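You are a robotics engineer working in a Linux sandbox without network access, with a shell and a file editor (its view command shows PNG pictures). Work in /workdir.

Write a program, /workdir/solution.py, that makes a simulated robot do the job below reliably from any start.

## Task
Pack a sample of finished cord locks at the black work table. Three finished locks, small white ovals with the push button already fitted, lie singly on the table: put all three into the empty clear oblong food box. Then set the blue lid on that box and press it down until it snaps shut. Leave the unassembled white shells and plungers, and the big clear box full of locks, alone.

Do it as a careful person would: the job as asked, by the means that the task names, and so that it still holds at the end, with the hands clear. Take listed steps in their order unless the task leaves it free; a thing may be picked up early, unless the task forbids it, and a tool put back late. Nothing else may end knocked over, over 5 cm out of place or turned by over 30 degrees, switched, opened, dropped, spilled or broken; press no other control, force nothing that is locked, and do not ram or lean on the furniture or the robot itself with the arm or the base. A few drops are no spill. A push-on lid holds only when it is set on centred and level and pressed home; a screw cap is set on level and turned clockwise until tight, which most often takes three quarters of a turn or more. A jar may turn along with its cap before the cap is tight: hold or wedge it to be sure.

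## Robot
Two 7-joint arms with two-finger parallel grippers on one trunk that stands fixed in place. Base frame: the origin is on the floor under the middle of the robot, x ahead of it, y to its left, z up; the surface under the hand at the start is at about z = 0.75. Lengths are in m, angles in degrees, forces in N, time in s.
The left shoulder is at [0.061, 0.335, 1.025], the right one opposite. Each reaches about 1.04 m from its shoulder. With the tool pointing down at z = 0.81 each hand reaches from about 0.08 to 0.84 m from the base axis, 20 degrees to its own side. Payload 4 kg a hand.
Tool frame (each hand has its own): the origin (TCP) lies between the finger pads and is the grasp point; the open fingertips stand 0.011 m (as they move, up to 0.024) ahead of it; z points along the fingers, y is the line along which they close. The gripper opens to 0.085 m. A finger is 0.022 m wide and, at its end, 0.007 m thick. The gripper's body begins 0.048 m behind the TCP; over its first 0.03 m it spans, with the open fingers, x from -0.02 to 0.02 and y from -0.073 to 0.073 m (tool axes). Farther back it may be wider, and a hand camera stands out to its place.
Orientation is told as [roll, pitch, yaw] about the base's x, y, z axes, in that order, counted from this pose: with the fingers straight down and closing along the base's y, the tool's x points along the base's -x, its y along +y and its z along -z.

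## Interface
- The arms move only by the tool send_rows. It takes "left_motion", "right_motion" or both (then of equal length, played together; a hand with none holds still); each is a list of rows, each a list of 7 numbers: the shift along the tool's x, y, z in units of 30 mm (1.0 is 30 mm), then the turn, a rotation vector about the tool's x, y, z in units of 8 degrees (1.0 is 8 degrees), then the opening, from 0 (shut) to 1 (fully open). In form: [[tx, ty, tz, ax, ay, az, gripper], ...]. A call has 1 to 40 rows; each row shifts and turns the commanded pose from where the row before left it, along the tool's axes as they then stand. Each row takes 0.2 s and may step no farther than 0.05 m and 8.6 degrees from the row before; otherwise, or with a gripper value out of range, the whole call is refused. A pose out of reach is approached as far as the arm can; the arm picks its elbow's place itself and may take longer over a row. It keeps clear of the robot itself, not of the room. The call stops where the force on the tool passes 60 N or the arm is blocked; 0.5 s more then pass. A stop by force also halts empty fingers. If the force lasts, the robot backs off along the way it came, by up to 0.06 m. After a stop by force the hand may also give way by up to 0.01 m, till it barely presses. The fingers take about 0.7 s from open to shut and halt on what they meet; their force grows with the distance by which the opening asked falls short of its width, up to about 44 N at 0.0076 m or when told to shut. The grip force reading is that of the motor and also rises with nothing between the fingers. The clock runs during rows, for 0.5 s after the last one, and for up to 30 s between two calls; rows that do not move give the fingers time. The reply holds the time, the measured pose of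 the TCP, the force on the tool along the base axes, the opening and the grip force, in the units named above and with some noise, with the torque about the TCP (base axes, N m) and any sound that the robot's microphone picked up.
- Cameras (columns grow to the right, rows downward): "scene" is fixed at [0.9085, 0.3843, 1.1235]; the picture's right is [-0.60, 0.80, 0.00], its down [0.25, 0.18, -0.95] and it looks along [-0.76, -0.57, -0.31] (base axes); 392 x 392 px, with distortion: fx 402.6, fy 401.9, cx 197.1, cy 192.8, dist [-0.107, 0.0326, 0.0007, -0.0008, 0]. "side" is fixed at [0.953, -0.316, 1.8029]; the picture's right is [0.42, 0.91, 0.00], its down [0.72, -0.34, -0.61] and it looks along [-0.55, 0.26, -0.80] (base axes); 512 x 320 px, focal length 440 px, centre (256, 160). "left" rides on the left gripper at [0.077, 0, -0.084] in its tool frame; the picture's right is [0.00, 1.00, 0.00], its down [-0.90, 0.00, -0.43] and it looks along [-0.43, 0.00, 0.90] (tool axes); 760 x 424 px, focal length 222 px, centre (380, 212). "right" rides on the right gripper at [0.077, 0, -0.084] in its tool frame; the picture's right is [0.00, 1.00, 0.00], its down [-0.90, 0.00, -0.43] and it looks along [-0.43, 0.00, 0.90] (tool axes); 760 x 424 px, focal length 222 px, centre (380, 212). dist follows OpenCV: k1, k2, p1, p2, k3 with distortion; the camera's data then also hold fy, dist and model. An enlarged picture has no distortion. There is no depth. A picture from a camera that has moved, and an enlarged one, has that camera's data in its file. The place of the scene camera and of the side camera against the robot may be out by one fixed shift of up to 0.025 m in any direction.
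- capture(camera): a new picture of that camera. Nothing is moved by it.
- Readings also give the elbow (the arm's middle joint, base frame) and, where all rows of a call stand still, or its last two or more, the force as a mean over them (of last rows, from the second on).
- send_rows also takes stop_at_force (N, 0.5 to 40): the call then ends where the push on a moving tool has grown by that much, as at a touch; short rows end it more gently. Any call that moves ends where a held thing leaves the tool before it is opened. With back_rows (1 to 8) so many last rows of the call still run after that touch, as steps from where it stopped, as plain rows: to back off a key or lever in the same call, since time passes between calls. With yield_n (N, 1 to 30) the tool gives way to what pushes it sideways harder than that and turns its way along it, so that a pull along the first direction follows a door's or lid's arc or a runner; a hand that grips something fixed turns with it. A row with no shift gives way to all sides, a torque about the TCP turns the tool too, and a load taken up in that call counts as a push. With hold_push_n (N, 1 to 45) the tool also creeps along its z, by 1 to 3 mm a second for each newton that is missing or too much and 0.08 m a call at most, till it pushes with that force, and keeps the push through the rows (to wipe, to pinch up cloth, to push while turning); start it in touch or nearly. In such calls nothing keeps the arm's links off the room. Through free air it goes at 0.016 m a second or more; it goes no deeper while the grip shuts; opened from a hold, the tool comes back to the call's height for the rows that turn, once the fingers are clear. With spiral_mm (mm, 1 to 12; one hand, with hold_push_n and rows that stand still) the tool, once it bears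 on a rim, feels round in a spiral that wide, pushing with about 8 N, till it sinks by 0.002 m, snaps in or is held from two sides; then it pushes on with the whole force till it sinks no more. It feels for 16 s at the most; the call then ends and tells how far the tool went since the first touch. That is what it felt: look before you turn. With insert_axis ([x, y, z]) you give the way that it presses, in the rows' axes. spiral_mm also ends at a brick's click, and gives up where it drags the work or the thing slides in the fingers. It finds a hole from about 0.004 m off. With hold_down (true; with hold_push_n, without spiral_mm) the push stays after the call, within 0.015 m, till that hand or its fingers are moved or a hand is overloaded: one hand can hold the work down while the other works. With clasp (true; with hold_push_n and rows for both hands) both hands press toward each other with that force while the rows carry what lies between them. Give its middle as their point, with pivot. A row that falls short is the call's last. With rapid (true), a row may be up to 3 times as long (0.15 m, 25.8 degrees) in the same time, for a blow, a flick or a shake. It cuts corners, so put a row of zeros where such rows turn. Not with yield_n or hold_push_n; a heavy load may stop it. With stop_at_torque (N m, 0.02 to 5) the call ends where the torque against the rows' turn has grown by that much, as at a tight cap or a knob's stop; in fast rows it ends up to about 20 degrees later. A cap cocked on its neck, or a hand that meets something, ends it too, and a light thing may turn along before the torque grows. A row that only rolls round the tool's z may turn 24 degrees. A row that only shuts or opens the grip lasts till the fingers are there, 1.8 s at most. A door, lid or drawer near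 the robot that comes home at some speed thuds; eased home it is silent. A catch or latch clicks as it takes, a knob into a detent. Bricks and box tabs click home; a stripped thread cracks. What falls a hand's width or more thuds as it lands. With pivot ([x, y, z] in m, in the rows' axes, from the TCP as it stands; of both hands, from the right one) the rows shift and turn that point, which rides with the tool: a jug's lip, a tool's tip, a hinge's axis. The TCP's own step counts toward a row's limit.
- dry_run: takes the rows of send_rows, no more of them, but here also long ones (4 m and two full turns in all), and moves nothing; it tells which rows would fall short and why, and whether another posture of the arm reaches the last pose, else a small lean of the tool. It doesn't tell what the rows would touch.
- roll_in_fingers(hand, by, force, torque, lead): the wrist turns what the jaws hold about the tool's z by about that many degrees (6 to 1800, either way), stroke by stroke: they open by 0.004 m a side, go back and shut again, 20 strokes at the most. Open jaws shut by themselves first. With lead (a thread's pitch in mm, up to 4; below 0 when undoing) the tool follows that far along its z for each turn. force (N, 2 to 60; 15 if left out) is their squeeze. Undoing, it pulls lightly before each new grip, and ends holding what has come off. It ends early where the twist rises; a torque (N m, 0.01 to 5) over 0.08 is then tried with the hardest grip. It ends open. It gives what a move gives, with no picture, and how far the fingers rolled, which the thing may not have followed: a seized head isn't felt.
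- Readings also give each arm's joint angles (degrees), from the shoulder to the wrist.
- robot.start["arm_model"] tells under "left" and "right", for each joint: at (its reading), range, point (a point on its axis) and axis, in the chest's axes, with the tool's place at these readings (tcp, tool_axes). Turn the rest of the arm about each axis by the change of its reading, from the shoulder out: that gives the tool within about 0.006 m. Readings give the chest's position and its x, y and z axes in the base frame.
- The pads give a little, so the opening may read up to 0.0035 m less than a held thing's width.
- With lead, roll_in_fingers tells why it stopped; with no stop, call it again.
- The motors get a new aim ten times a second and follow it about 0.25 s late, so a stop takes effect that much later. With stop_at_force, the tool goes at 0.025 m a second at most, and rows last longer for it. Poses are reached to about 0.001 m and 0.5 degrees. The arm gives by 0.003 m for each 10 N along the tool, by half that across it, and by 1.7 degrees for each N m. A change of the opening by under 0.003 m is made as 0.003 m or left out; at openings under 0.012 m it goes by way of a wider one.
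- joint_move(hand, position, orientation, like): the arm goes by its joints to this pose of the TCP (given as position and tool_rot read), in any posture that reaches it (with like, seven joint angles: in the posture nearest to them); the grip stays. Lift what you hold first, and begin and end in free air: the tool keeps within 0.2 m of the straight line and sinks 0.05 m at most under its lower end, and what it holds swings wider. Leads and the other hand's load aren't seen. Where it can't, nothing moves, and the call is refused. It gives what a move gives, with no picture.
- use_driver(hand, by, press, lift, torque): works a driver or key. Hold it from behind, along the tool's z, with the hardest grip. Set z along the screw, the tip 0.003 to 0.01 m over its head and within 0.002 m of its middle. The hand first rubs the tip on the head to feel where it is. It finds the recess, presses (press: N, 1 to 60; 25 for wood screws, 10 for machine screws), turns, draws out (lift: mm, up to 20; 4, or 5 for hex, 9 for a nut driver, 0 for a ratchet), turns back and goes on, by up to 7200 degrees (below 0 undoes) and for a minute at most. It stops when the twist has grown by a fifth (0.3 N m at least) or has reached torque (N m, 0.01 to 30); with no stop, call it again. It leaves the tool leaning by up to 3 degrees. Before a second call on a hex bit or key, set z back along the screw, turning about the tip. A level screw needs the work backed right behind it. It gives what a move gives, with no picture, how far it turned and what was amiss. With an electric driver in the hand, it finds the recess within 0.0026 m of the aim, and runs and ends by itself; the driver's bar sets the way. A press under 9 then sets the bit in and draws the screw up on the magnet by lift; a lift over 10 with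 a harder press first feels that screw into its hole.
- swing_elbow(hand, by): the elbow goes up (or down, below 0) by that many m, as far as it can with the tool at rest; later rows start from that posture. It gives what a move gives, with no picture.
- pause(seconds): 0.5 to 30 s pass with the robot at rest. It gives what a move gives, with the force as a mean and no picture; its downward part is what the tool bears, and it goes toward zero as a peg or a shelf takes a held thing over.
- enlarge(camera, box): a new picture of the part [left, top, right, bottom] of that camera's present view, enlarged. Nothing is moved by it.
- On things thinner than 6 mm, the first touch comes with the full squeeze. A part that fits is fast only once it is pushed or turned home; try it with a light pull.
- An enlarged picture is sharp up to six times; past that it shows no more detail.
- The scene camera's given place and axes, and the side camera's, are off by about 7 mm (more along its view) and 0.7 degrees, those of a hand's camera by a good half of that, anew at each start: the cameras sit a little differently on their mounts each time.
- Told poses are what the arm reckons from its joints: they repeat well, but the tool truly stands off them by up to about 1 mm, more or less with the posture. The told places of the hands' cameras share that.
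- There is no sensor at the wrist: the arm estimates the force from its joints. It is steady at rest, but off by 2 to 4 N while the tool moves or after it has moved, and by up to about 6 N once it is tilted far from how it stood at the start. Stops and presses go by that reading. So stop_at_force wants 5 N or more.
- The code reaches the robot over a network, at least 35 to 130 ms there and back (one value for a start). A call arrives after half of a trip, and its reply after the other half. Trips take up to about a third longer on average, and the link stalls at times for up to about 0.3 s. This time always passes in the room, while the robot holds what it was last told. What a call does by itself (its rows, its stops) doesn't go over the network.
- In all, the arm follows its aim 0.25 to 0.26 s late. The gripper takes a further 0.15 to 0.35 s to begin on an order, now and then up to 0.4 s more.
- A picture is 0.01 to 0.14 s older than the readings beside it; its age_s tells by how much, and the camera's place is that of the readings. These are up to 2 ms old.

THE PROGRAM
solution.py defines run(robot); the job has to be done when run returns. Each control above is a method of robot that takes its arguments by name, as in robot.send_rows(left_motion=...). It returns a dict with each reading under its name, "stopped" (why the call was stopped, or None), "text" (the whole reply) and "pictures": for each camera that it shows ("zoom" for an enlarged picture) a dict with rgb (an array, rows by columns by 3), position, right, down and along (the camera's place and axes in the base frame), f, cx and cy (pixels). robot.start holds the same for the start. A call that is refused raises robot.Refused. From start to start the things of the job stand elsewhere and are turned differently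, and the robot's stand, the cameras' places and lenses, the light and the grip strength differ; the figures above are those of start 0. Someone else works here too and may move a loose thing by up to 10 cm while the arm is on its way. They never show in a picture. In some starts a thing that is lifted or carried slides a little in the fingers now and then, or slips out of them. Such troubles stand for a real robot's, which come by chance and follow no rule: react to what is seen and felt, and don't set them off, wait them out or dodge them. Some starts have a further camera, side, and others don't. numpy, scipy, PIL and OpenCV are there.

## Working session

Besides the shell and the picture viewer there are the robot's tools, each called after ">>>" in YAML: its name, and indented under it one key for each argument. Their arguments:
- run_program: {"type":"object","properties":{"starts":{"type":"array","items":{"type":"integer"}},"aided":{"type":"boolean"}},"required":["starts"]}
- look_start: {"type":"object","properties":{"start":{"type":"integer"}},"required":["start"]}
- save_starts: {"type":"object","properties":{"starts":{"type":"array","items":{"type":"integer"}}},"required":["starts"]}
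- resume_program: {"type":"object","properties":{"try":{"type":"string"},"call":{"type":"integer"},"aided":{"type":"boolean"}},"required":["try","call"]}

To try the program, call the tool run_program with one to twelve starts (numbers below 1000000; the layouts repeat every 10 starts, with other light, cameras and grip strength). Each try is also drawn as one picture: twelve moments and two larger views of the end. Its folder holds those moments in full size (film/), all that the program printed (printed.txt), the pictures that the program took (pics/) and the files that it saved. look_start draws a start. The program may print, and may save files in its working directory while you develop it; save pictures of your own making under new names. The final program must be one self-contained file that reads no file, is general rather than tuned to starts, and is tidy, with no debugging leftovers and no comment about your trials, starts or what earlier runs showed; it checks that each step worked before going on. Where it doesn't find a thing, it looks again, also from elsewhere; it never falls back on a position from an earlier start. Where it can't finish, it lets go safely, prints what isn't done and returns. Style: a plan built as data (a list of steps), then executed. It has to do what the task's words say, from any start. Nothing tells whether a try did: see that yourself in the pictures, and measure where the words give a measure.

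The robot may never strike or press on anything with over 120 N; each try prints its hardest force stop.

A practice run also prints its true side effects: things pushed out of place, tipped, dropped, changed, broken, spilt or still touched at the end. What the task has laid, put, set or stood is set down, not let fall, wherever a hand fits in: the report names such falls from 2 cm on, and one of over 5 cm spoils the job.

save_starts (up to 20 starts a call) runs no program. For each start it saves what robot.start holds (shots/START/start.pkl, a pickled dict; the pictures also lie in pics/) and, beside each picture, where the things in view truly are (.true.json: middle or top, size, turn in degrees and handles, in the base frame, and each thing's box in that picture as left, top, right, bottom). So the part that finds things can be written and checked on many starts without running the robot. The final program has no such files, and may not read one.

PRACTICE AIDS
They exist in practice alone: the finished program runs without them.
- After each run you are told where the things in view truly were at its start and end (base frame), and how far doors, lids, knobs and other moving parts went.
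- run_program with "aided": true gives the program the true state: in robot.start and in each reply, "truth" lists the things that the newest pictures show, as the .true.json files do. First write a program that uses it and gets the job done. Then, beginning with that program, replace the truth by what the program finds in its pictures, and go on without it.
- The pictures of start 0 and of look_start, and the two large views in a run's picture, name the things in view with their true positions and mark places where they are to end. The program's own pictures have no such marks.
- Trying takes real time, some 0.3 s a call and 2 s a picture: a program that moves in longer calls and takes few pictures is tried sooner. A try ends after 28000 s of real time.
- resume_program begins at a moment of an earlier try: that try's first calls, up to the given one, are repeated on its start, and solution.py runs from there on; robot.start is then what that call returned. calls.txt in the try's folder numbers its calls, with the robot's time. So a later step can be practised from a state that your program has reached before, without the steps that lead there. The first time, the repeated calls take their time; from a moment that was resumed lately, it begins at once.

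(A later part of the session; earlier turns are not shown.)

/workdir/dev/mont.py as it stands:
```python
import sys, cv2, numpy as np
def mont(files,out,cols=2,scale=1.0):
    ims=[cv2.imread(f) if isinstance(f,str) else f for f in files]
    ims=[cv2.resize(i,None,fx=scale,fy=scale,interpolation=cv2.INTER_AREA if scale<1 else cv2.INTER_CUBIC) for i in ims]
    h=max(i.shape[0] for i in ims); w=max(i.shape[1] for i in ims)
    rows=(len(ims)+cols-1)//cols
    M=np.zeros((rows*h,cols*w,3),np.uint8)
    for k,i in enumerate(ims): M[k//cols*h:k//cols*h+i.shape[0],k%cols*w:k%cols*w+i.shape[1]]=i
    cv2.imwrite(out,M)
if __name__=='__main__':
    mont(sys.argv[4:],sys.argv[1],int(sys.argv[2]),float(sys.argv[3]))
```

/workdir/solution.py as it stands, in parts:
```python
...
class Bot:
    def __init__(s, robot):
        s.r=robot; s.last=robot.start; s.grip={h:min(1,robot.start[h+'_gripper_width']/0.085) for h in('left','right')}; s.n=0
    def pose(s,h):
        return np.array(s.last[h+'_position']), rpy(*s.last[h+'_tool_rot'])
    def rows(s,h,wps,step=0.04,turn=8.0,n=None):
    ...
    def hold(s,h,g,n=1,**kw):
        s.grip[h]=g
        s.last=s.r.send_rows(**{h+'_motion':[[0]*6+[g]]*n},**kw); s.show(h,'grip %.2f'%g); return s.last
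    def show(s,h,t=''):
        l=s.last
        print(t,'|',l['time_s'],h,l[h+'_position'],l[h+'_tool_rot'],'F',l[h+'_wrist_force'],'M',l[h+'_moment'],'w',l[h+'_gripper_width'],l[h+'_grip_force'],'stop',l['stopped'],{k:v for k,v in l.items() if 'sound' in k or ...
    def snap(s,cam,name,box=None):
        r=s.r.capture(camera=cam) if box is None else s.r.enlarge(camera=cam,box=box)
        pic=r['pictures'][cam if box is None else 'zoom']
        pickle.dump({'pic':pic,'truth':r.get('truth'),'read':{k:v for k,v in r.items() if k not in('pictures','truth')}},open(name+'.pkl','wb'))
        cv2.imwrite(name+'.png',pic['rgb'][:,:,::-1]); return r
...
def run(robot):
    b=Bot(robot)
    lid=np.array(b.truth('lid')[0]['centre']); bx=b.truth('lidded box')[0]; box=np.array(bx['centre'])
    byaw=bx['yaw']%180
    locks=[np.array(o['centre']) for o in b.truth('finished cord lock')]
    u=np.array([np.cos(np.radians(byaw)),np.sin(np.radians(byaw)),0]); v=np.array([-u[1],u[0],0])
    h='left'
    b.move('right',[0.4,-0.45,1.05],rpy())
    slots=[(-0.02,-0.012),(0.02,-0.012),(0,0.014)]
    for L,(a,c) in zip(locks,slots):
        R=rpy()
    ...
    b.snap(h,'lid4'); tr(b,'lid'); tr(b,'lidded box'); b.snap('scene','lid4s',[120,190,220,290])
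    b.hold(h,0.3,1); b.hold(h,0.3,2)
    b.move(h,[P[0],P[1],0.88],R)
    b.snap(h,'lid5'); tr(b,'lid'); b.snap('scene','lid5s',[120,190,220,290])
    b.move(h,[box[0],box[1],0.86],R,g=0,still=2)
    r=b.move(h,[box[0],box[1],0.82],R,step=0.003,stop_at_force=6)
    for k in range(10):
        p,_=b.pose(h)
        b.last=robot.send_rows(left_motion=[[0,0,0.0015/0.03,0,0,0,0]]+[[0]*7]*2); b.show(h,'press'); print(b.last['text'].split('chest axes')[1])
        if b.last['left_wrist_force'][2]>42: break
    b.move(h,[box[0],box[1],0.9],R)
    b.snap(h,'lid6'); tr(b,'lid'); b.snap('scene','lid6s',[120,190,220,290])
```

View /workdir/dbg/m.png

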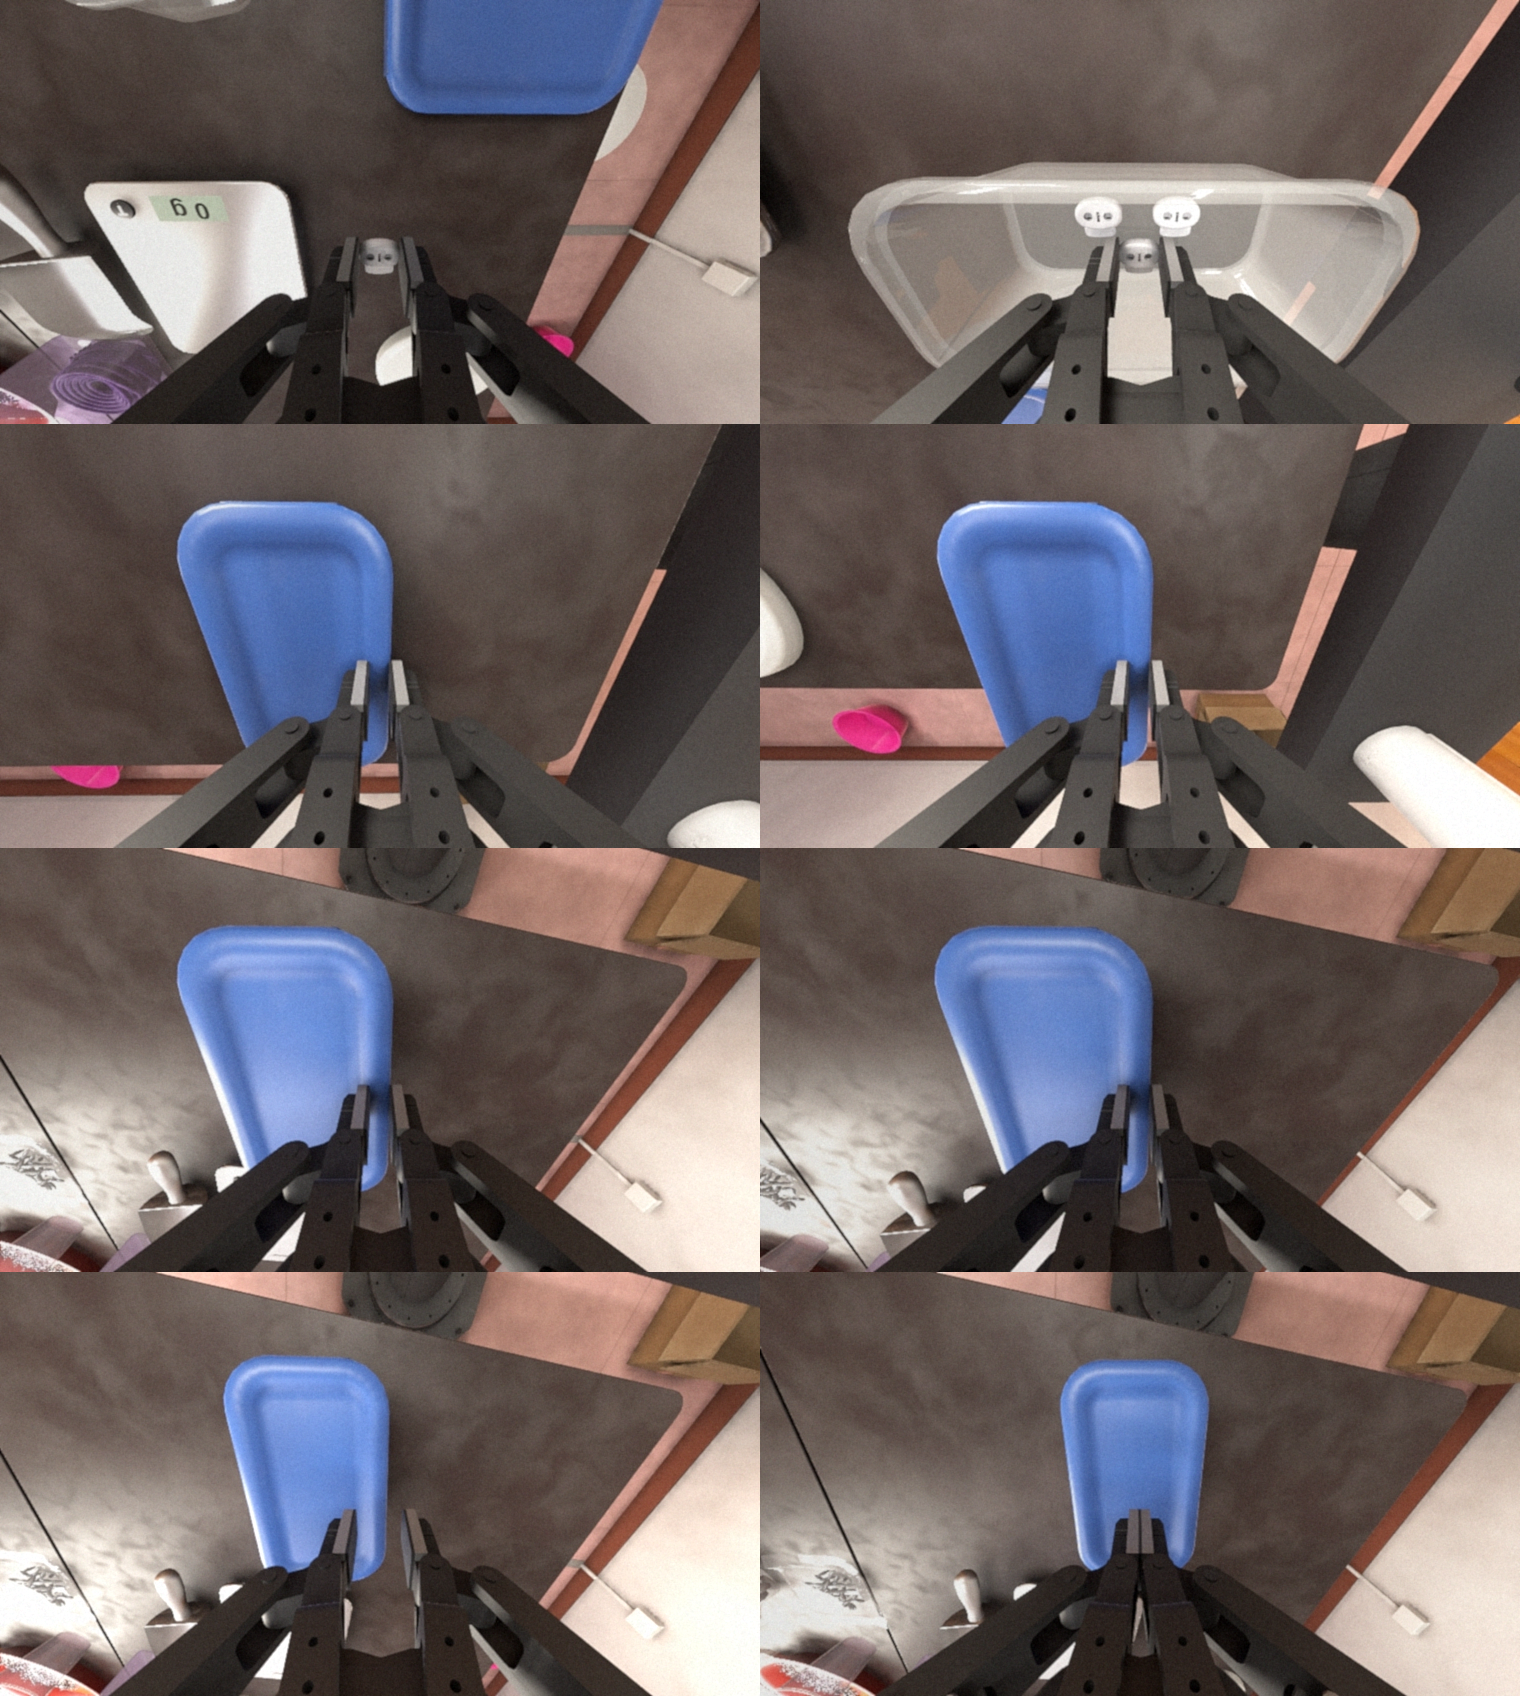

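View /workdir/dbg/m2.png

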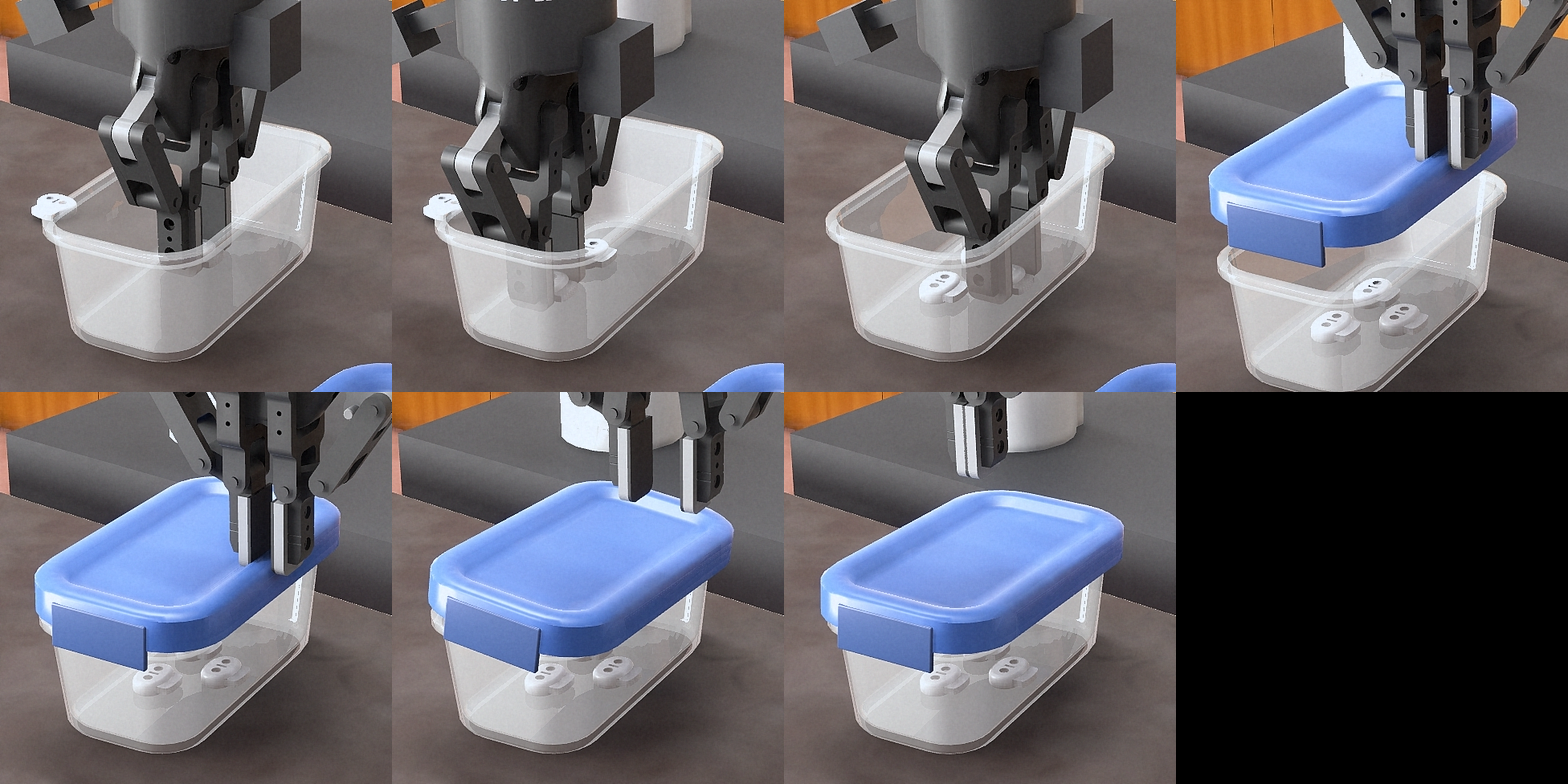

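```bash
cd /workdir; cat runs/004_start0/calls.txt | sed -n 50,75p; cat > dev/base.py <<'EOF'
import numpy as np, cv2, pickle, time
from scipy.spatial.transform import Rotation as Rot
R0 = np.diag([-1.0, 1.0, -1.0])
def rpy(r=0,p=0,y=0):
    return Rot.from_euler('xyz',[r,p,y],degrees=True).as_matrix() @ R0
def to_rpy(R):
    return Rot.from_matrix(R@R0.T).as_euler('xyz',degrees=True)
def rv(*a): return Rot.from_rotvec(np.radians(a)).as_matrix()
class Bot:
    def __init__(s, robot, cmd=None):
        s.r=robot; s.last=robot.start
        if 'left_position' not in s.last: s.last=robot.pause(seconds=0.5)
        s.grip={h:min(1,s.last[h+'_gripper_width']/0.085) for h in('left','right')}; s.n=0
        s.cmd={h:s.pose(h) for h in('left','right')}
    def pose(s,h):
        return np.array(s.last[h+'_position']), rpy(*s.last[h+'_tool_rot'])
    def move(s,h,q,Q=None,g=None,step=0.04,turn=8.0,still=0,quiet=False,**kw):
        if g is not None: s.grip[h]=g
        g=s.grip[h]; p,R=s.cmd[h]; p0,Rs=p,R; rows=[]
        q=np.array(q,float); Q=R if Q is None else Q
        w=Rot.from_matrix(R.T@Q).as_rotvec()
        k=max(1,int(np.ceil(max(np.linalg.norm(q-p)/step,np.degrees(np.linalg.norm(w))/turn))))
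        d=(q-p)/k
        for i in range(k):
            rows.append([float(v) for v in [*(R.T@d/0.03),*(np.degrees(w)/k/8),g]])
            R=R@Rot.from_rotvec(w/k).as_matrix()
        rows+=[[0]*6+[g]]*still
        for i in range(0,len(rows),40):
            s.last=s.r.send_rows(**{h+'_motion':rows[i:i+40]},**kw)
            if s.last['stopped']: break
        if s.last['stopped']:
            t=np.clip((s.pose(h)[0]-p0)@(q-p0)/max((q-p0)@(q-p0),1e-12),0,1)
            s.cmd[h]=(p0+t*(q-p0),Rs@Rot.from_rotvec(w*t).as_matrix())
        else: s.cmd[h]=(q,Q)
        if not quiet: s.show(h,'move %s'%np.round(q,4))
        return s.last
    def hold(s,h,g,n=1,**kw):
        s.grip[h]=g
        s.last=s.r.send_rows(**{h+'_motion':[[0]*6+[g]]*n},**kw); s.show(h,'grip %.2f'%g); return s.last
    def show(s,h,t=''):
        l=s.last
        extra=l['text'].split('chest axes')[1].split('\n',1)[1:] 
        print(t,'|',l['time_s'],h[0],l[h+'_position'],l[h+'_tool_rot'],'F',l[h+'_wrist_force'],'M',l[h+'_moment'],'w',l[h+'_gripper_width'],l[h+'_grip_force'],[e.replace('the force on the tool changed by as much as was asked; the commanded pose now lies on the row\'s line, as far along as the tool got','F') for e in extra])
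    def snap(s,cam,name,box=None):
        r=s.r.capture(camera=cam) if box is None else s.r.enlarge(camera=cam,box=box)
        pic=r['pictures'][cam if box is None else 'zoom']
        pickle.dump({'pic':pic,'truth':r.get('truth'),'read':{k:v for k,v in s.last.items() if k not in('pictures','truth')}},open(name+'.pkl','wb'))
        cv2.imwrite(name+'.png',pic['rgb'][:,:,::-1]); return r
    def truth(s,name,rep=None):
        t=(rep or s.r.start)['truth']
        return [o for o in t if o['name']==name]
    def tr(s,cam='scene'):
        r=s.r.capture(camera=cam)
        o=[(o['name'],o['centre'],o['yaw'],o['tilt']) for o in r['truth'] if o['name'] in('lid','lidded box')]
        print('   TRUTH',o); return o
EOF
cat > dev/e4.py <<'EOF'
def run(robot):
    b=Bot(robot); h='left'; b.grip[h]=0
    box=np.array([0.3815,-0.0905,0.78]); byaw=10.0
    R=rpy(0,0,byaw)
    # see both ends of the held lid with the other hand
    b.move(h,[0.40,-0.047,0.93],R,step=0.02)
    b.move('right',[0.38,-0.22,0.93],rpy(0,0,45))
    b.move('right',[0.37,-0.20,0.90],rv(45,0,0)@rpy(0,0,60))
    b.snap('right','r0'); b.snap('right','r0z',[200,80,560,280])
    b.move('right',[0.4,-0.35,0.95],rpy(0,0,0))
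    P=box+0.0428*R[:,1]
    b.move(h,[P[0],P[1],0.86],R,step=0.02,still=2); b.tr()
    for du,dv in [(0,0),(0.001,0),(0.002,0),(0,-0.001),(0.001,-0.001),(-0.001,0),(0,0.001)]:
        Q=P-R[:,0]*du+R[:,1]*dv
        b.move(h,[Q[0],Q[1],0.853],R,step=0.02,still=3)
        b.move(h,[Q[0],Q[1],0.825],R,step=0.002,stop_at_force=5)
        b.tr()
        b.snap('scene','s%d'%b.n,[120,190,220,290]); b.n+=1
        b.move(h,[Q[0],Q[1],0.853],R,step=0.01,quiet=True)
EOF
cat dev/base.py dev/e4.py > solution.py
```

```text
50 69.1 s capture
51 71.0 s send_rows
52 72.2 s send_rows
53 74.2 s send_rows
54 75.2 s send_rows
55 76.6 s send_rows
56 77.7 s send_rows
57 77.8 s capture
58 77.9 s capture
59 79.3 s send_rows
60 79.4 s capture
61 79.6 s capture
62 81.0 s send_rows
63 81.1 s capture
64 81.2 s capture
65 84.5 s send_rows
66 84.6 s capture
67 84.7 s capture
68 84.8 s enlarge
69 87.9 s send_rows
70 88.0 s capture
71 88.2 s capture
72 88.3 s capture
73 88.4 s enlarge
74 89.6 s send_rows
75 90.7 s send_rows
```

>>> resume_program:
  try: "runs/004_start0"
  call: 65
  aided: true

```text
start 0: the program ran to its end; ended at 125 s after 43 calls; force stops 0; side effects: lidded box/cap is still touched; picture: runs/005_start0/film.png
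truly, at the start (base frame, m): finished cord lock middle [0.58, 0.03, 0.754], turned 90.0 degrees; lidded box middle [0.381, -0.09, 0.78], turned -170.0 degrees; finished cord lock middle [0.44, -0.23, 0.754], turned 90.0 degrees; finished cord lock middle [0.36, -0.21, 0.754], turned 90.0 degrees; cord lock button middle [0.447, -0.23, 0.754], slid to -0.0 (shut 0.0, open 0.004); bench scale tare button middle [0.584, -0.185, 0.769], slid to -0.0 (shut 0.0, open 0.002); cord lock button middle [0.367, -0.21, 0.754], slid to -0.0 (shut 0.0, open 0.004); parts scoop middle [0.648, -0.262, 0.771], turned -180.0 degrees; lid middle [0.46, 0.121, 0.763], turned 90.0 degrees; spring stock bag middle [0.622, -0.445, 0.761]; bench scale middle [0.67, -0.13, 0.759], turned -90.0 degrees; cord lock button middle [0.587, 0.03, 0.754], slid to -0.0 (shut 0.0, open 0.004); shell stock bag middle [0.619, -0.551, 0.766]; clear cup middle [0.755, -0.465, 0.785], turned 90.0 degrees; purple cord bag middle [0.826, -0.317, 0.785]; long lilac cord middle [0.826, -0.314, 0.782]
truly, at the end (base frame, m): finished cord lock middle [0.364, -0.105, 0.758], turned -170.0 degrees; lidded box middle [0.382, -0.09, 0.78], turned -171.0 degrees; finished cord lock middle [0.404, -0.098, 0.758], turned -170.0 degrees; finished cord lock middle [0.378, -0.075, 0.758], turned -171.0 degrees; lid middle [0.381, -0.09, 0.824], turned 10.0 degrees; cord lock button middle [0.377, -0.069, 0.758], slid to -0.0 (shut 0.0, open 0.004); cord lock button middle [0.363, -0.098, 0.758], slid to -0.0 (shut 0.0, open 0.004); cord lock button middle [0.402, -0.091, 0.758], slid to -0.0 (shut 0.0, open 0.004); bench scale tare button middle [0.584, -0.185, 0.769], slid to -0.0 (shut 0.0, open 0.002);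 spring stock bag middle [0.622, -0.445, 0.761]; bench scale middle [0.67, -0.13, 0.759], turned -90.0 degrees; parts scoop middle [0.648, -0.262, 0.771], turned -180.0 degrees; shell stock bag middle [0.619, -0.551, 0.766]; clear cup middle [0.755, -0.465, 0.785], turned 90.0 degrees; plastic tub middle [0.655, -0.65, 0.793], turned 90.0 degrees
truly, parts that move: cord lock button slides from 0 (shut) to 4 (open) mm: -0 at the start, -0 to -0 on the way, -0 at the end; bench scale tare button slides from 0 (shut) to 2 (open) mm: -0 at the start, -0 to -0 on the way, -0 at the end
.3751 -0.0482  0.853 ] | 101.8 l [0.3744, -0.0486, 0.853] [-0.1, 0.0, 9.7] F [-1.6, -0.6, -0.9] M [0.25, -0.23, -0.16] w 0.0119 43.5 []
move [ 0.3751 -0.0482  0.825 ] | 103.3 l [0.3752, -0.0483, 0.8486] [-0.1, 0.0, 9.7] F [-1.6, -0.4, -1.3] M [0.26, -0.18, -0.09] w 0.0119 44.6 ['stopped in row 5 (left hand): F']
   TRUTH [('lidded box', [0.381, -0.09, 0.78], -170.0, 0), ('lid', [0.381, -0.09, 0.819], 10.0, 1)]
move [ 0.376 -0.048  0.853] | 105.8 l [0.376, -0.0482, 0.8526] [-0.1, 0.0, 9.7] F [-1.3, -0.7, -1.2] M [0.25, -0.17, 0.02] w 0.0119 43.5 []
move [ 0.376 -0.048  0.825] | 107.3 l [0.3763, -0.0479, 0.8486] [-0.1, 0.0, 9.7] F [-0.5, -0.4, 0.7] M [0.17, -0.02, 0.22] w 0.0119 43.5 ['stopped in row 4 (left hand): F']
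   TRUTH [('lidded box', [0.381, -0.09, 0.78], -170.0, 0), ('lid', [0.382, -0.09, 0.819], 10.0, 1)]
move [ 0.3742 -0.0493  0.853 ] | 109.8 l [0.3746, -0.0496, 0.853] [-0.1, 0.0, 9.7] F [0.0, 0.8, 0.0] M [0.12, 0.11, -0.05] w 0.0119 43.2 []
move [ 0.3742 -0.0493  0.825 ] | 111.5 l [0.3746, -0.0492, 0.8491] [-0.1, -0.3, 9.7] F [-0.9, 0.6, 0.8] M [0.17, -0.07, 0.03] w 0.0119 44.0 ['stopped in row 5 (left hand): F']
   TRUTH [('lidded box', [0.382, -0.09, 0.78], -170.0, 0), ('lid', [0.381, -0.091, 0.819], 10.0, 1)]
move [ 0.3752 -0.0492  0.853 ] | 114.0 l [0.3753, -0.0488, 0.8525] [-0.3, 0.1, 9.7] F [-0.9, -0.7, -0.8] M [0.24, -0.08, -0.06] w 0.0119 43.5 []
move [ 0.3752 -0.0492  0.825 ] | 115.4 l [0.3754, -0.0491, 0.8495] [-0.2, 0.1, 9.7] F [-1.7, -0.2, 1.6] M [0.13, -0.11, 0.12] w 0.0119 43.7 ['stopped in row 4 (left hand): F']
   TRUTH [('lidded box', [0.382, -0.09, 0.78], -170.0, 0), ('lid', [0.382, -0.091, 0.82], 10.0, 1)]
move [ 0.3731 -0.0485  0.853 ] | 117.9 l [0.3734, -0.0486, 0.8525] [-0.3, 0.1, 9.7] F [-0.3, -1.1, -0.7] M [0.21, -0.02, 0.07] w 0.0119 43.6 []
move [ 0.3731 -0.0485  0.825 ] | 119.4 l [0.3733, -0.0485, 0.849] [-0.3, 0.0, 9.7] F [-1.5, 0.3, 1.3] M [0.15, -0.19, 0.14] w 0.0119 43.8 ['stopped in row 4 (left hand): F']
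   TRUTH [('lidded box', [0.382, -0.09, 0.78], -170.0, 0), ('lid', [0.38, -0.091, 0.82], 10.0, 1)]
move [ 0.3739 -0.0474  0.853 ] | 121.8 l [0.3741, -0.0478, 0.8532] [-0.3, 0.1, 9.7] F [-1.4, -0.4, -0.7] M [0.3, -0.21, 0.17] w 0.0119 43.4 []
move [ 0.3739 -0.0474  0.825 ] | 123.4 l [0.3744, -0.0476, 0.8489] [-0.3, 0.0, 9.7] F [-0.2, -0.3, 2.0] M [0.14, -0.05, 0.15] w 0.0119 43.6 ['stopped in row 5 (left hand): F']
   TRUTH [('lidded box', [0.382, -0.09, 0.78], -171.0, 0), ('lid', [0.381, -0.09, 0.82], 10.0, 1)]
```

```bash
cd /workdir; R=runs/005_start0; head -12 $R/printed.txt | cut -c1-220; python3 dev/mont.py dbg/m.png 2 1 $R/r0.png $R/r0z.png $R/s0.png $R/s4.png
```

```text
move [ 0.4   -0.047  0.93 ] | 85.9 l [0.3998, -0.0474, 0.9306] [-0.1, 0.2, 10.1] F [-2.0, 0.6, -0.5] M [0.06, -0.17, 0.06] w 0.0119 44.1 []
move [ 0.38 -0.22  0.93] | 88.3 r [0.3797, -0.2199, 0.9304] [-0.1, 0.0, 45.1] F [0.5, -0.4, -0.6] M [0.09, 0.15, 0.0] w 0.0851 0.1 []
move [ 0.37 -0.2   0.9 ] | 90.1 r [0.3708, -0.2003, 0.9015] [26.8, -38.0, 50.6] F [1.3, -0.2, -0.8] M [0.03, 0.02, 0.0] w 0.0851 0.0 []
move [ 0.4  -0.35  0.95] | 93.1 r [0.4008, -0.3499, 0.9505] [0.3, -0.2, -0.2] F [1.5, -0.6, -0.5] M [0.1, 0.19, -0.04] w 0.0851 0.1 []
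move [ 0.3741 -0.0484  0.86  ] | 94.9 l [0.3741, -0.0484, 0.8603] [0.0, 0.2, 9.7] F [-1.2, 0.0, 0.7] M [0.16, -0.13, 0.2] w 0.0119 43.8 []
   TRUTH [('lidded box', [0.381, -0.09, 0.78], -170.0, 0), ('lid', [0.38, -0.09, 0.831], 10.0, 0)]
move [ 0.3741 -0.0484  0.853 ] | 96.5 l [0.3743, -0.0485, 0.8536] [0.0, 0.2, 9.7] F [-0.5, -0.5, 2.3] M [0.24, -0.03, 0.13] w 0.0119 44.0 []
move [ 0.3741 -0.0484  0.825 ] | 99.1 l [0.3748, -0.0487, 0.8404] [-0.1, -0.1, 9.7] F [-1.4, -0.4, 1.6] M [0.25, -0.17, -0.06] w 0.0119 44.8 ['stopped in row 10 (left hand): F']
   TRUTH [('lidded box', [0.381, -0.09, 0.78], -170.0, 0), ('lid', [0.381, -0.091, 0.811], 10.0, 0)]
move [ 0.3751 -0.0482  0.853 ] | 101.8 l [0.3744, -0.0486, 0.853] [-0.1, 0.0, 9.7] F [-1.6, -0.6, -0.9] M [0.25, -0.23, -0.16] w 0.0119 43.5 []
move [ 0.3751 -0.0482  0.825 ] | 103.3 l [0.3752, -0.0483, 0.8486] [-0.1, 0.0, 9.7] F [-1.6, -0.4, -1.3] M [0.26, -0.18, -0.09] w 0.0119 44.6 ['stopped in row 5 (left hand): F']
   TRUTH [('lidded box', [0.381, -0.09, 0.78], -170.0, 0), ('lid', [0.381, -0.09, 0.819], 10.0, 1)]
```

View /workdir/dbg/m.png

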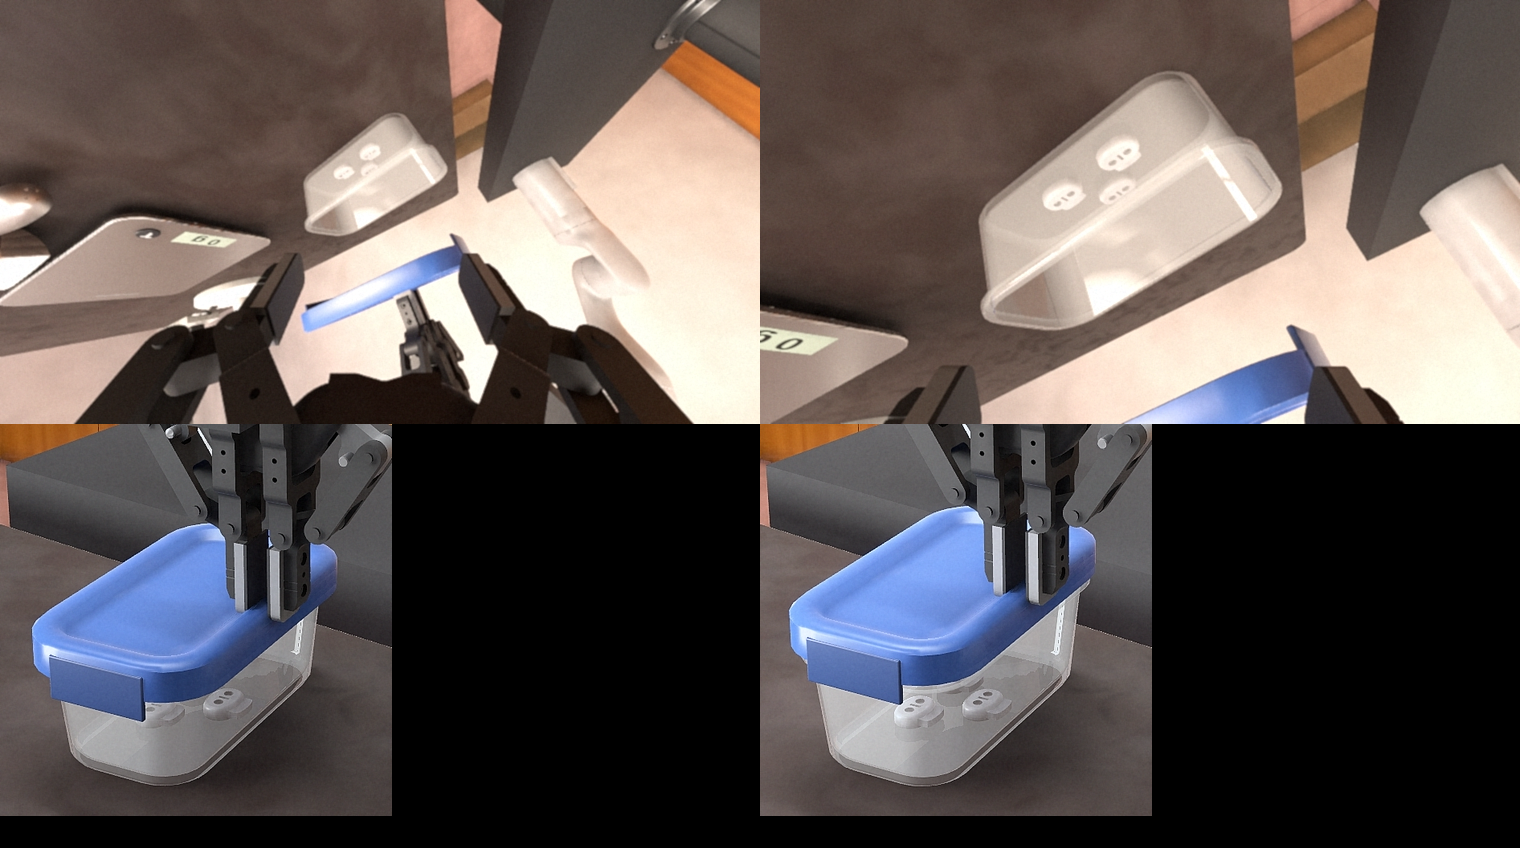

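```bash
cd /workdir; cat >> dev/base.py <<'EOF'
    def path(s,h,wps,still=0,quiet=False,**kw):
        """wps: list of (p,R): one row each"""
        g=s.grip[h]; p,R=s.cmd[h]; rows=[]; pts=[(p,R)]+list(wps)
        for q,Q in wps:
            rows.append([float(v) for v in [*(R.T@(q-p)/0.03),*(np.degrees(Rot.from_matrix(R.T@Q).as_rotvec())/8),g]]); p,R=q,Q
        rows+=[[0]*6+[g]]*still
        s.last=s.r.send_rows(**{h+'_motion':rows},**kw)
        if s.last['stopped']:
            import re
            k=min(int(re.search(r'row (\d+)',s.last['stopped']).group(1)),len(wps))
            (p0,Rs),(q,Q)=pts[k-1],pts[k]
            t=np.clip((s.pose(h)[0]-p0)@(q-p0)/max((q-p0)@(q-p0),1e-12),0,1)
            s.cmd[h]=(p0+t*(q-p0),Rs@Rot.from_rotvec(Rot.from_matrix(Rs.T@Q).as_rotvec()*t).as_matrix())
        else: s.cmd[h]=(p,R)
        if not quiet: s.show(h,'path')
        return s.last
EOF
cat > dev/e5.py <<'EOF'
LID_IN_TOOL=np.array([0,-0.0428,0.038])
def hook_pose(box,yaw,ox,oy,d,al,be):
    B=rpy(0,0,yaw); R=B@rv(-al,-be,0)
    corner=box+B@np.array([0.081+ox/1000,-0.045-oy/1000,d/1000])
    return corner-R@(LID_IN_TOOL+[0.0815,-0.0455,0]),R
def run(robot):
    b=Bot(robot); h='left'; b.grip[h]=0
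    rng=np.random.default_rng(0)
    way=np.array([(5,5,-8,7,5.5),(5,5,6,7,5.5),(-2,-2,6,7,5.5),(-3,-4,5,5,2.5),(-4,-5,4.5,3,1.3),(-5,-6,4.5,0,0)],float)
    ns=[7,7,6,6,8]
    for ex,ey,ea in [(0,0,0),(2,2,0),(-2,-2,0),(0,0,1.5),(0,0,-1.5),(2,-2,1),(-2,2,-1)]:
        t={o[0]:o for o in b.tr()}
        box=np.array(t['lidded box'][1]); box[2]=0.811; yaw=t['lidded box'][2]%180
        box=box+rpy(0,0,yaw)@[ex/1000,ey/1000,0]; yaw+=ea
        print('=== trial',ex,ey,ea)
        b.move(h,*hook_pose(box,yaw,*way[0]),step=0.01,turn=3,still=2,quiet=True)
        wps=[]
        for a,c,n in zip(way,way[1:],ns):
            wps+=[hook_pose(box,yaw,*(a+(c-a)*(i+1)/n)) for i in range(n)]
        if b.n==0:
            k=0
            for n in ns:
                b.path(h,wps[k:k+n],stop_at_force=8); k+=n; b.tr(); b.snap('scene','w%02d'%k,[120,190,220,290])
        else:
            b.path(h,wps,stop_at_force=8); b.tr()
        b.move(h,*hook_pose(box,yaw,-4.5,-5.5,14,0,0),step=0.002,stop_at_force=5)
        b.tr()
        b.snap('scene','s%d'%b.n,[120,190,220,290]); b.n+=1
        b.move(h,*hook_pose(box,yaw,-4.5,-5.5,-12,0,0),step=0.003,quiet=True)
EOF
cat dev/base.py dev/e5.py > solution.py
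```

```text
(no output)
```

>>> resume_program:
  try: "runs/004_start0"
  call: 65
  aided: true

```text
start 0: the program ran to its end; ended at 178 s after 69 calls; force stops 0; side effects: lidded box/cap is still touched; picture: runs/006_start0/film.png
truly, at the start (base frame, m): finished cord lock middle [0.58, 0.03, 0.754], turned 90.0 degrees; lidded box middle [0.381, -0.09, 0.78], turned -170.0 degrees; finished cord lock middle [0.44, -0.23, 0.754], turned 90.0 degrees; finished cord lock middle [0.36, -0.21, 0.754], turned 90.0 degrees; cord lock button middle [0.447, -0.23, 0.754], slid to -0.0 (shut 0.0, open 0.004); bench scale tare button middle [0.584, -0.185, 0.769], slid to -0.0 (shut 0.0, open 0.002); cord lock button middle [0.367, -0.21, 0.754], slid to -0.0 (shut 0.0, open 0.004); parts scoop middle [0.648, -0.262, 0.771], turned -180.0 degrees; lid middle [0.46, 0.121, 0.763], turned 90.0 degrees; spring stock bag middle [0.622, -0.445, 0.761]; bench scale middle [0.67, -0.13, 0.759], turned -90.0 degrees; cord lock button middle [0.587, 0.03, 0.754], slid to -0.0 (shut 0.0, open 0.004); shell stock bag middle [0.619, -0.551, 0.766]; clear cup middle [0.755, -0.465, 0.785], turned 90.0 degrees; purple cord bag middle [0.826, -0.317, 0.785]; long lilac cord middle [0.826, -0.314, 0.782]
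truly, at the end (base frame, m): finished cord lock middle [0.376, -0.087, 0.758], turned -173.0 degrees; lidded box middle [0.395, -0.073, 0.78], turned -173.0 degrees; finished cord lock middle [0.416, -0.082, 0.758], turned -172.0 degrees; finished cord lock middle [0.391, -0.058, 0.758], turned -173.0 degrees; lid middle [0.393, -0.065, 0.834], turned 7.0 degrees; cord lock button middle [0.39, -0.051, 0.758], slid to -0.0 (shut 0.0, open 0.004); cord lock button middle [0.415, -0.075, 0.758], slid to -0.0 (shut 0.0, open 0.004); bench scale tare button middle [0.584, -0.185, 0.769], slid to -0.0 (shut 0.0, open 0.002); bench scale middle [0.67, -0.13, 0.759], turned -90.0 degrees; spring stock bag middle [0.622, -0.445, 0.761]; parts scoop middle [0.648, -0.262, 0.771], turned -180.0 degrees; shell stock bag middle [0.619, -0.551, 0.766]; scorched reject shell middle [0.565, -0.72, 0.754], turned 125.0 degrees; clear cup middle [0.755, -0.465, 0.785], turned 90.0 degrees; work lamp middle [0.83, 0.011, 0.978], turned 0.0 degrees
truly, parts that move: cord lock button slides from 0 (shut) to 4 (open) mm: -0 at the start, -0 to -0 on the way, -0 at the end; bench scale tare button slides from 0 (shut) to 2 (open) mm: -0 at the start, -0 to -0 on the way, -0 at the end
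1.0, 0), ('lid', [0.388, -0.069, 0.819], 9.0, 2)]
   TRUTH [('lidded box', [0.388, -0.073, 0.78], -171.0, 0), ('lid', [0.388, -0.07, 0.835], 9.0, 2)]
=== trial 0 0 1.5
path | 136.1 l [0.3826, -0.0238, 0.847] [0.0, 0.1, 10.4] F [-1.2, -0.4, 0.8] M [0.21, -0.18, 0.05] w 0.0119 43.9 []
   TRUTH [('lidded box', [0.39, -0.072, 0.78], -171.0, 0), ('lid', [0.39, -0.066, 0.819], 10.0, 2)]
move [ 0.384  -0.0241  0.835 ] | 137.4 l [0.3826, -0.0243, 0.8466] [-0.1, 0.0, 10.4] F [-1.6, -0.7, 0.7] M [0.26, -0.32, 0.0] w 0.0119 43.5 ['stopped in row 3 (left hand): F']
   TRUTH [('lidded box', [0.391, -0.072, 0.78], -171.0, 0), ('lid', [0.39, -0.066, 0.818], 10.0, 2)]
   TRUTH [('lidded box', [0.39, -0.072, 0.78], -171.0, 0), ('lid', [0.389, -0.067, 0.834], 10.0, 2)]
=== trial 0 0 -1.5
path | 148.9 l [0.3867, -0.0229, 0.8473] [0.0, 0.3, 7.6] F [-1.6, -0.7, 2.1] M [0.28, -0.12, -0.05] w 0.0119 43.9 []
   TRUTH [('lidded box', [0.392, -0.072, 0.78], -172.0, 0), ('lid', [0.391, -0.065, 0.819], 8.0, 2)]
move [ 0.3886 -0.023   0.835 ] | 150.3 l [0.3868, -0.0228, 0.8467] [-0.4, 0.3, 7.5] F [-1.2, -0.3, 1.5] M [0.31, -0.19, -0.01] w 0.0119 43.8 ['stopped in row 3 (left hand): F']
   TRUTH [('lidded box', [0.392, -0.072, 0.78], -172.0, 0), ('lid', [0.391, -0.065, 0.819], 7.0, 3)]
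   TRUTH [('lidded box', [0.392, -0.072, 0.78], -172.0, 0), ('lid', [0.391, -0.065, 0.835], 7.0, 3)]
=== trial 2 -2 1
path | 161.7 l [0.3845, -0.0248, 0.8473] [0.0, 0.1, 9.0] F [-0.7, -0.8, 0.6] M [0.17, 0.11, 0.05] w 0.0119 44.1 []
   TRUTH [('lidded box', [0.391, -0.072, 0.78], -172.0, 0), ('lid', [0.39, -0.067, 0.819], 9.0, 2)]
move [ 0.3876 -0.0253  0.835 ] | 163.5 l [0.385, -0.0256, 0.8448] [-0.2, 0.2, 8.9] F [-0.7, -0.4, -0.2] M [0.27, 0.08, -0.02] w 0.0119 43.6 ['stopped in row 5 (left hand): F']
   TRUTH [('lidded box', [0.392, -0.073, 0.78], -172.0, 0), ('lid', [0.391, -0.068, 0.818], 9.0, 5)]
   TRUTH [('lidded box', [0.392, -0.073, 0.78], -172.0, 0), ('lid', [0.39, -0.068, 0.835], 9.0, 5)]
=== trial -2 2 -1
path | 174.9 l [0.3894, -0.0211, 0.8447] [-0.1, 0.0, 6.9] F [-0.3, -1.4, -0.2] M [0.37, 0.06, 0.05] w 0.0119 43.2 []
   TRUTH [('lidded box', [0.394, -0.072, 0.78], -173.0, 0), ('lid', [0.394, -0.064, 0.818], 7.0, 4)]
move [ 0.3927 -0.0217  0.835 ] | 176.3 l [0.3897, -0.0218, 0.8442] [-0.2, -0.1, 6.9] F [-1.0, -0.4, 1.3] M [0.15, -0.1, 0.08] w 0.0119 43.4 ['stopped in row 3 (left hand): F']
   TRUTH [('lidded box', [0.395, -0.073, 0.78], -173.0, 0), ('lid', [0.394, -0.064, 0.817], 7.0, 4)]
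```

```bash
cd /workdir; R=$(ls -d runs/* | tail -1); cat $R/printed.txt | cut -c1-220; python3 dev/mont.py dbg/m.png 4 1 $R/w*.png $R/s?.png
```

```text
   TRUTH [('lidded box', [0.381, -0.09, 0.78], -170.0, 0), ('lid', [0.38, -0.089, 0.844], 10.0, 0)]
=== trial 0 0 0
path | 88.2 l [0.3667, -0.0591, 0.8606] [7.0, -5.4, 9.5] F [-1.3, -0.5, 0.8] M [0.27, -0.09, 0.17] w 0.0119 43.8 []
   TRUTH [('lidded box', [0.381, -0.09, 0.78], -170.0, 0), ('lid', [0.375, -0.097, 0.826], 9.0, 9)]
path | 90.5 l [0.3717, -0.0512, 0.8608] [7.0, -5.4, 9.5] F [-0.9, -1.3, -0.2] M [0.29, 0.07, 0.06] w 0.0119 43.5 []
   TRUTH [('lidded box', [0.382, -0.088, 0.78], -171.0, 0), ('lid', [0.38, -0.089, 0.826], 9.0, 9)]
path | 92.6 l [0.3748, -0.0467, 0.855] [4.7, -2.2, 9.6] F [-1.0, -1.0, 0.1] M [0.22, 0.06, 0.12] w 0.0119 43.3 []
   TRUTH [('lidded box', [0.383, -0.085, 0.78], -171.0, 0), ('lid', [0.382, -0.086, 0.822], 10.0, 5)]
path | 94.6 l [0.3765, -0.0439, 0.8515] [3.0, -0.9, 9.7] F [-1.5, -0.4, 0.1] M [0.17, -0.23, 0.09] w 0.0119 43.6 []
   TRUTH [('lidded box', [0.383, -0.084, 0.78], -170.0, 0), ('lid', [0.383, -0.084, 0.819], 10.0, 3)]
path | 97.1 l [0.3782, -0.0402, 0.8448] [-0.1, 0.1, 9.7] F [-0.9, 0.0, -0.1] M [0.27, -0.05, 0.07] w 0.0119 43.4 []
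   TRUTH [('lidded box', [0.384, -0.082, 0.78], -170.0, 0), ('lid', [0.384, -0.082, 0.815], 10.0, 0)]
move [ 0.3775 -0.0411  0.835 ] | 99.0 l [0.3774, -0.0409, 0.8405] [-0.1, 0.0, 9.6] F [-1.0, -0.8, 1.2] M [0.17, -0.01, -0.03] w 0.0119 44.0 ['stopped in row 5 (left hand): F']
   TRUTH [('lidded box', [0.384, -0.083, 0.78], -171.0, 0), ('lid', [0.384, -0.083, 0.811], 10.0, 0)]
   TRUTH [('lidded box', [0.384, -0.083, 0.78], -170.0, 0), ('lid', [0.384, -0.083, 0.831], 10.0, 0)]
=== trial 2 2 0
path | 110.7 l [0.3776, -0.0325, 0.8489] [0.2, -0.1, 10.1] F [-0.2, -1.5, 1.1] M [0.41, 0.04, -0.05] w 0.0119 43.7 ['stopped in row 34 (left hand): F']
   TRUTH [('lidded box', [0.384, -0.074, 0.78], -171.0, 0), ('lid', [0.384, -0.074, 0.819], 10.0, 0)]
move [ 0.3781 -0.0325  0.835 ] | 112.0 l [0.3773, -0.0326, 0.8489] [0.2, -0.1, 10.1] F [-0.1, -1.3, 0.7] M [0.44, 0.05, -0.1] w 0.0119 43.8 ['stopped in row 3 (left hand): F']
   TRUTH [('lidded box', [0.384, -0.074, 0.78], -171.0, 0), ('lid', [0.384, -0.074, 0.819], 10.0, 0)]
   TRUTH [('lidded box', [0.384, -0.074, 0.78], -171.0, 0), ('lid', [0.384, -0.075, 0.835], 10.0, 1)]
=== trial -2 -2 0
path | 123.2 l [0.3826, -0.0272, 0.8489] [-0.1, -0.1, 8.7] F [0.0, -1.3, 1.3] M [0.09, -0.02, 0.09] w 0.0119 43.7 []
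   TRUTH [('lidded box', [0.388, -0.072, 0.78], -171.0, 0), ('lid', [0.388, -0.069, 0.819], 9.0, 0)]
move [ 0.3836 -0.0267  0.835 ] | 124.7 l [0.3828, -0.0269, 0.8467] [-0.3, 0.0, 8.7] F [-1.2, 0.0, -0.7] M [0.17, -0.11, 0.11] w 0.0119 43.7 ['stopped in row 4 (left hand): F']
   TRUTH [('lidded box', [0.388, -0.073, 0.78], -171.0, 0), ('lid', [0.388, -0.069, 0.819], 9.0, 2)]
   TRUTH [('lidded box', [0.388, -0.073, 0.78], -171.0, 0), ('lid', [0.388, -0.07, 0.835], 9.0, 2)]
=== trial 0 0 1.5
path | 136.1 l [0.3826, -0.0238, 0.847] [0.0, 0.1, 10.4] F [-1.2, -0.4, 0.8] M [0.21, -0.18, 0.05] w 0.0119 43.9 []
   TRUTH [('lidded box', [0.39, -0.072, 0.78], -171.0, 0), ('lid', [0.39, -0.066, 0.819], 10.0, 2)]
move [ 0.384  -0.0241  0.835 ] | 137.4 l [0.3826, -0.0243, 0.8466] [-0.1, 0.0, 10.4] F [-1.6, -0.7, 0.7] M [0.26, -0.32, 0.0] w 0.0119 43.5 ['stopped in row 3 (left hand): F']
   TRUTH [('lidded box', [0.391, -0.072, 0.78], -171.0, 0), ('lid', [0.39, -0.066, 0.818], 10.0, 2)]
   TRUTH [('lidded box', [0.39, -0.072, 0.78], -171.0, 0), ('lid', [0.389, -0.067, 0.834], 10.0, 2)]
=== trial 0 0 -1.5
path | 148.9 l [0.3867, -0.0229, 0.8473] [0.0, 0.3, 7.6] F [-1.6, -0.7, 2.1] M [0.28, -0.12, -0.05] w 0.0119 43.9 []
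   TRUTH [('lidded box', [0.392, -0.072, 0.78], -172.0, 0), ('lid', [0.391, -0.065, 0.819], 8.0, 2)]
move [ 0.3886 -0.023   0.835 ] | 150.3 l [0.3868, -0.0228, 0.8467] [-0.4, 0.3, 7.5] F [-1.2, -0.3, 1.5] M [0.31, -0.19, -0.01] w 0.0119 43.8 ['stopped in row 3 (left hand): F']
   TRUTH [('lidded box', [0.392, -0.072, 0.78], -172.0, 0), ('lid', [0.391, -0.065, 0.819], 7.0, 3)]
   TRUTH [('lidded box', [0.392, -0.072, 0.78], -172.0, 0), ('lid', [0.391, -0.065, 0.835], 7.0, 3)]
=== trial 2 -2 1
path | 161.7 l [0.3845, -0.0248, 0.8473] [0.0, 0.1, 9.0] F [-0.7, -0.8, 0.6] M [0.17, 0.11, 0.05] w 0.0119 44.1 []
   TRUTH [('lidded box', [0.391, -0.072, 0.78], -172.0, 0), ('lid', [0.39, -0.067, 0.819], 9.0, 2)]
move [ 0.3876 -0.0253  0.835 ] | 163.5 l [0.385, -0.0256, 0.8448] [-0.2, 0.2, 8.9] F [-0.7, -0.4, -0.2] M [0.27, 0.08, -0.02] w 0.0119 43.6 ['stopped in row 5 (left hand): F']
   TRUTH [('lidded box', [0.392, -0.073, 0.78], -172.0, 0), ('lid', [0.391, -0.068, 0.818], 9.0, 5)]
   TRUTH [('lidded box', [0.392, -0.073, 0.78], -172.0, 0), ('lid', [0.39, -0.068, 0.835], 9.0, 5)]
=== trial -2 2 -1
path | 174.9 l [0.3894, -0.0211, 0.8447] [-0.1, 0.0, 6.9] F [-0.3, -1.4, -0.2] M [0.37, 0.06, 0.05] w 0.0119 43.2 []
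   TRUTH [('lidded box', [0.394, -0.072, 0.78], -173.0, 0), ('lid', [0.394, -0.064, 0.818], 7.0, 4)]
move [ 0.3927 -0.0217  0.835 ] | 176.3 l [0.3897, -0.0218, 0.8442] [-0.2, -0.1, 6.9] F [-1.0, -0.4, 1.3] M [0.15, -0.1, 0.08] w 0.0119 43.4 ['stopped in row 3 (left hand): F']
   TRUTH [('lidded box', [0.395, -0.073, 0.78], -173.0, 0), ('lid', [0.394, -0.064, 0.817], 7.0, 4)]
```

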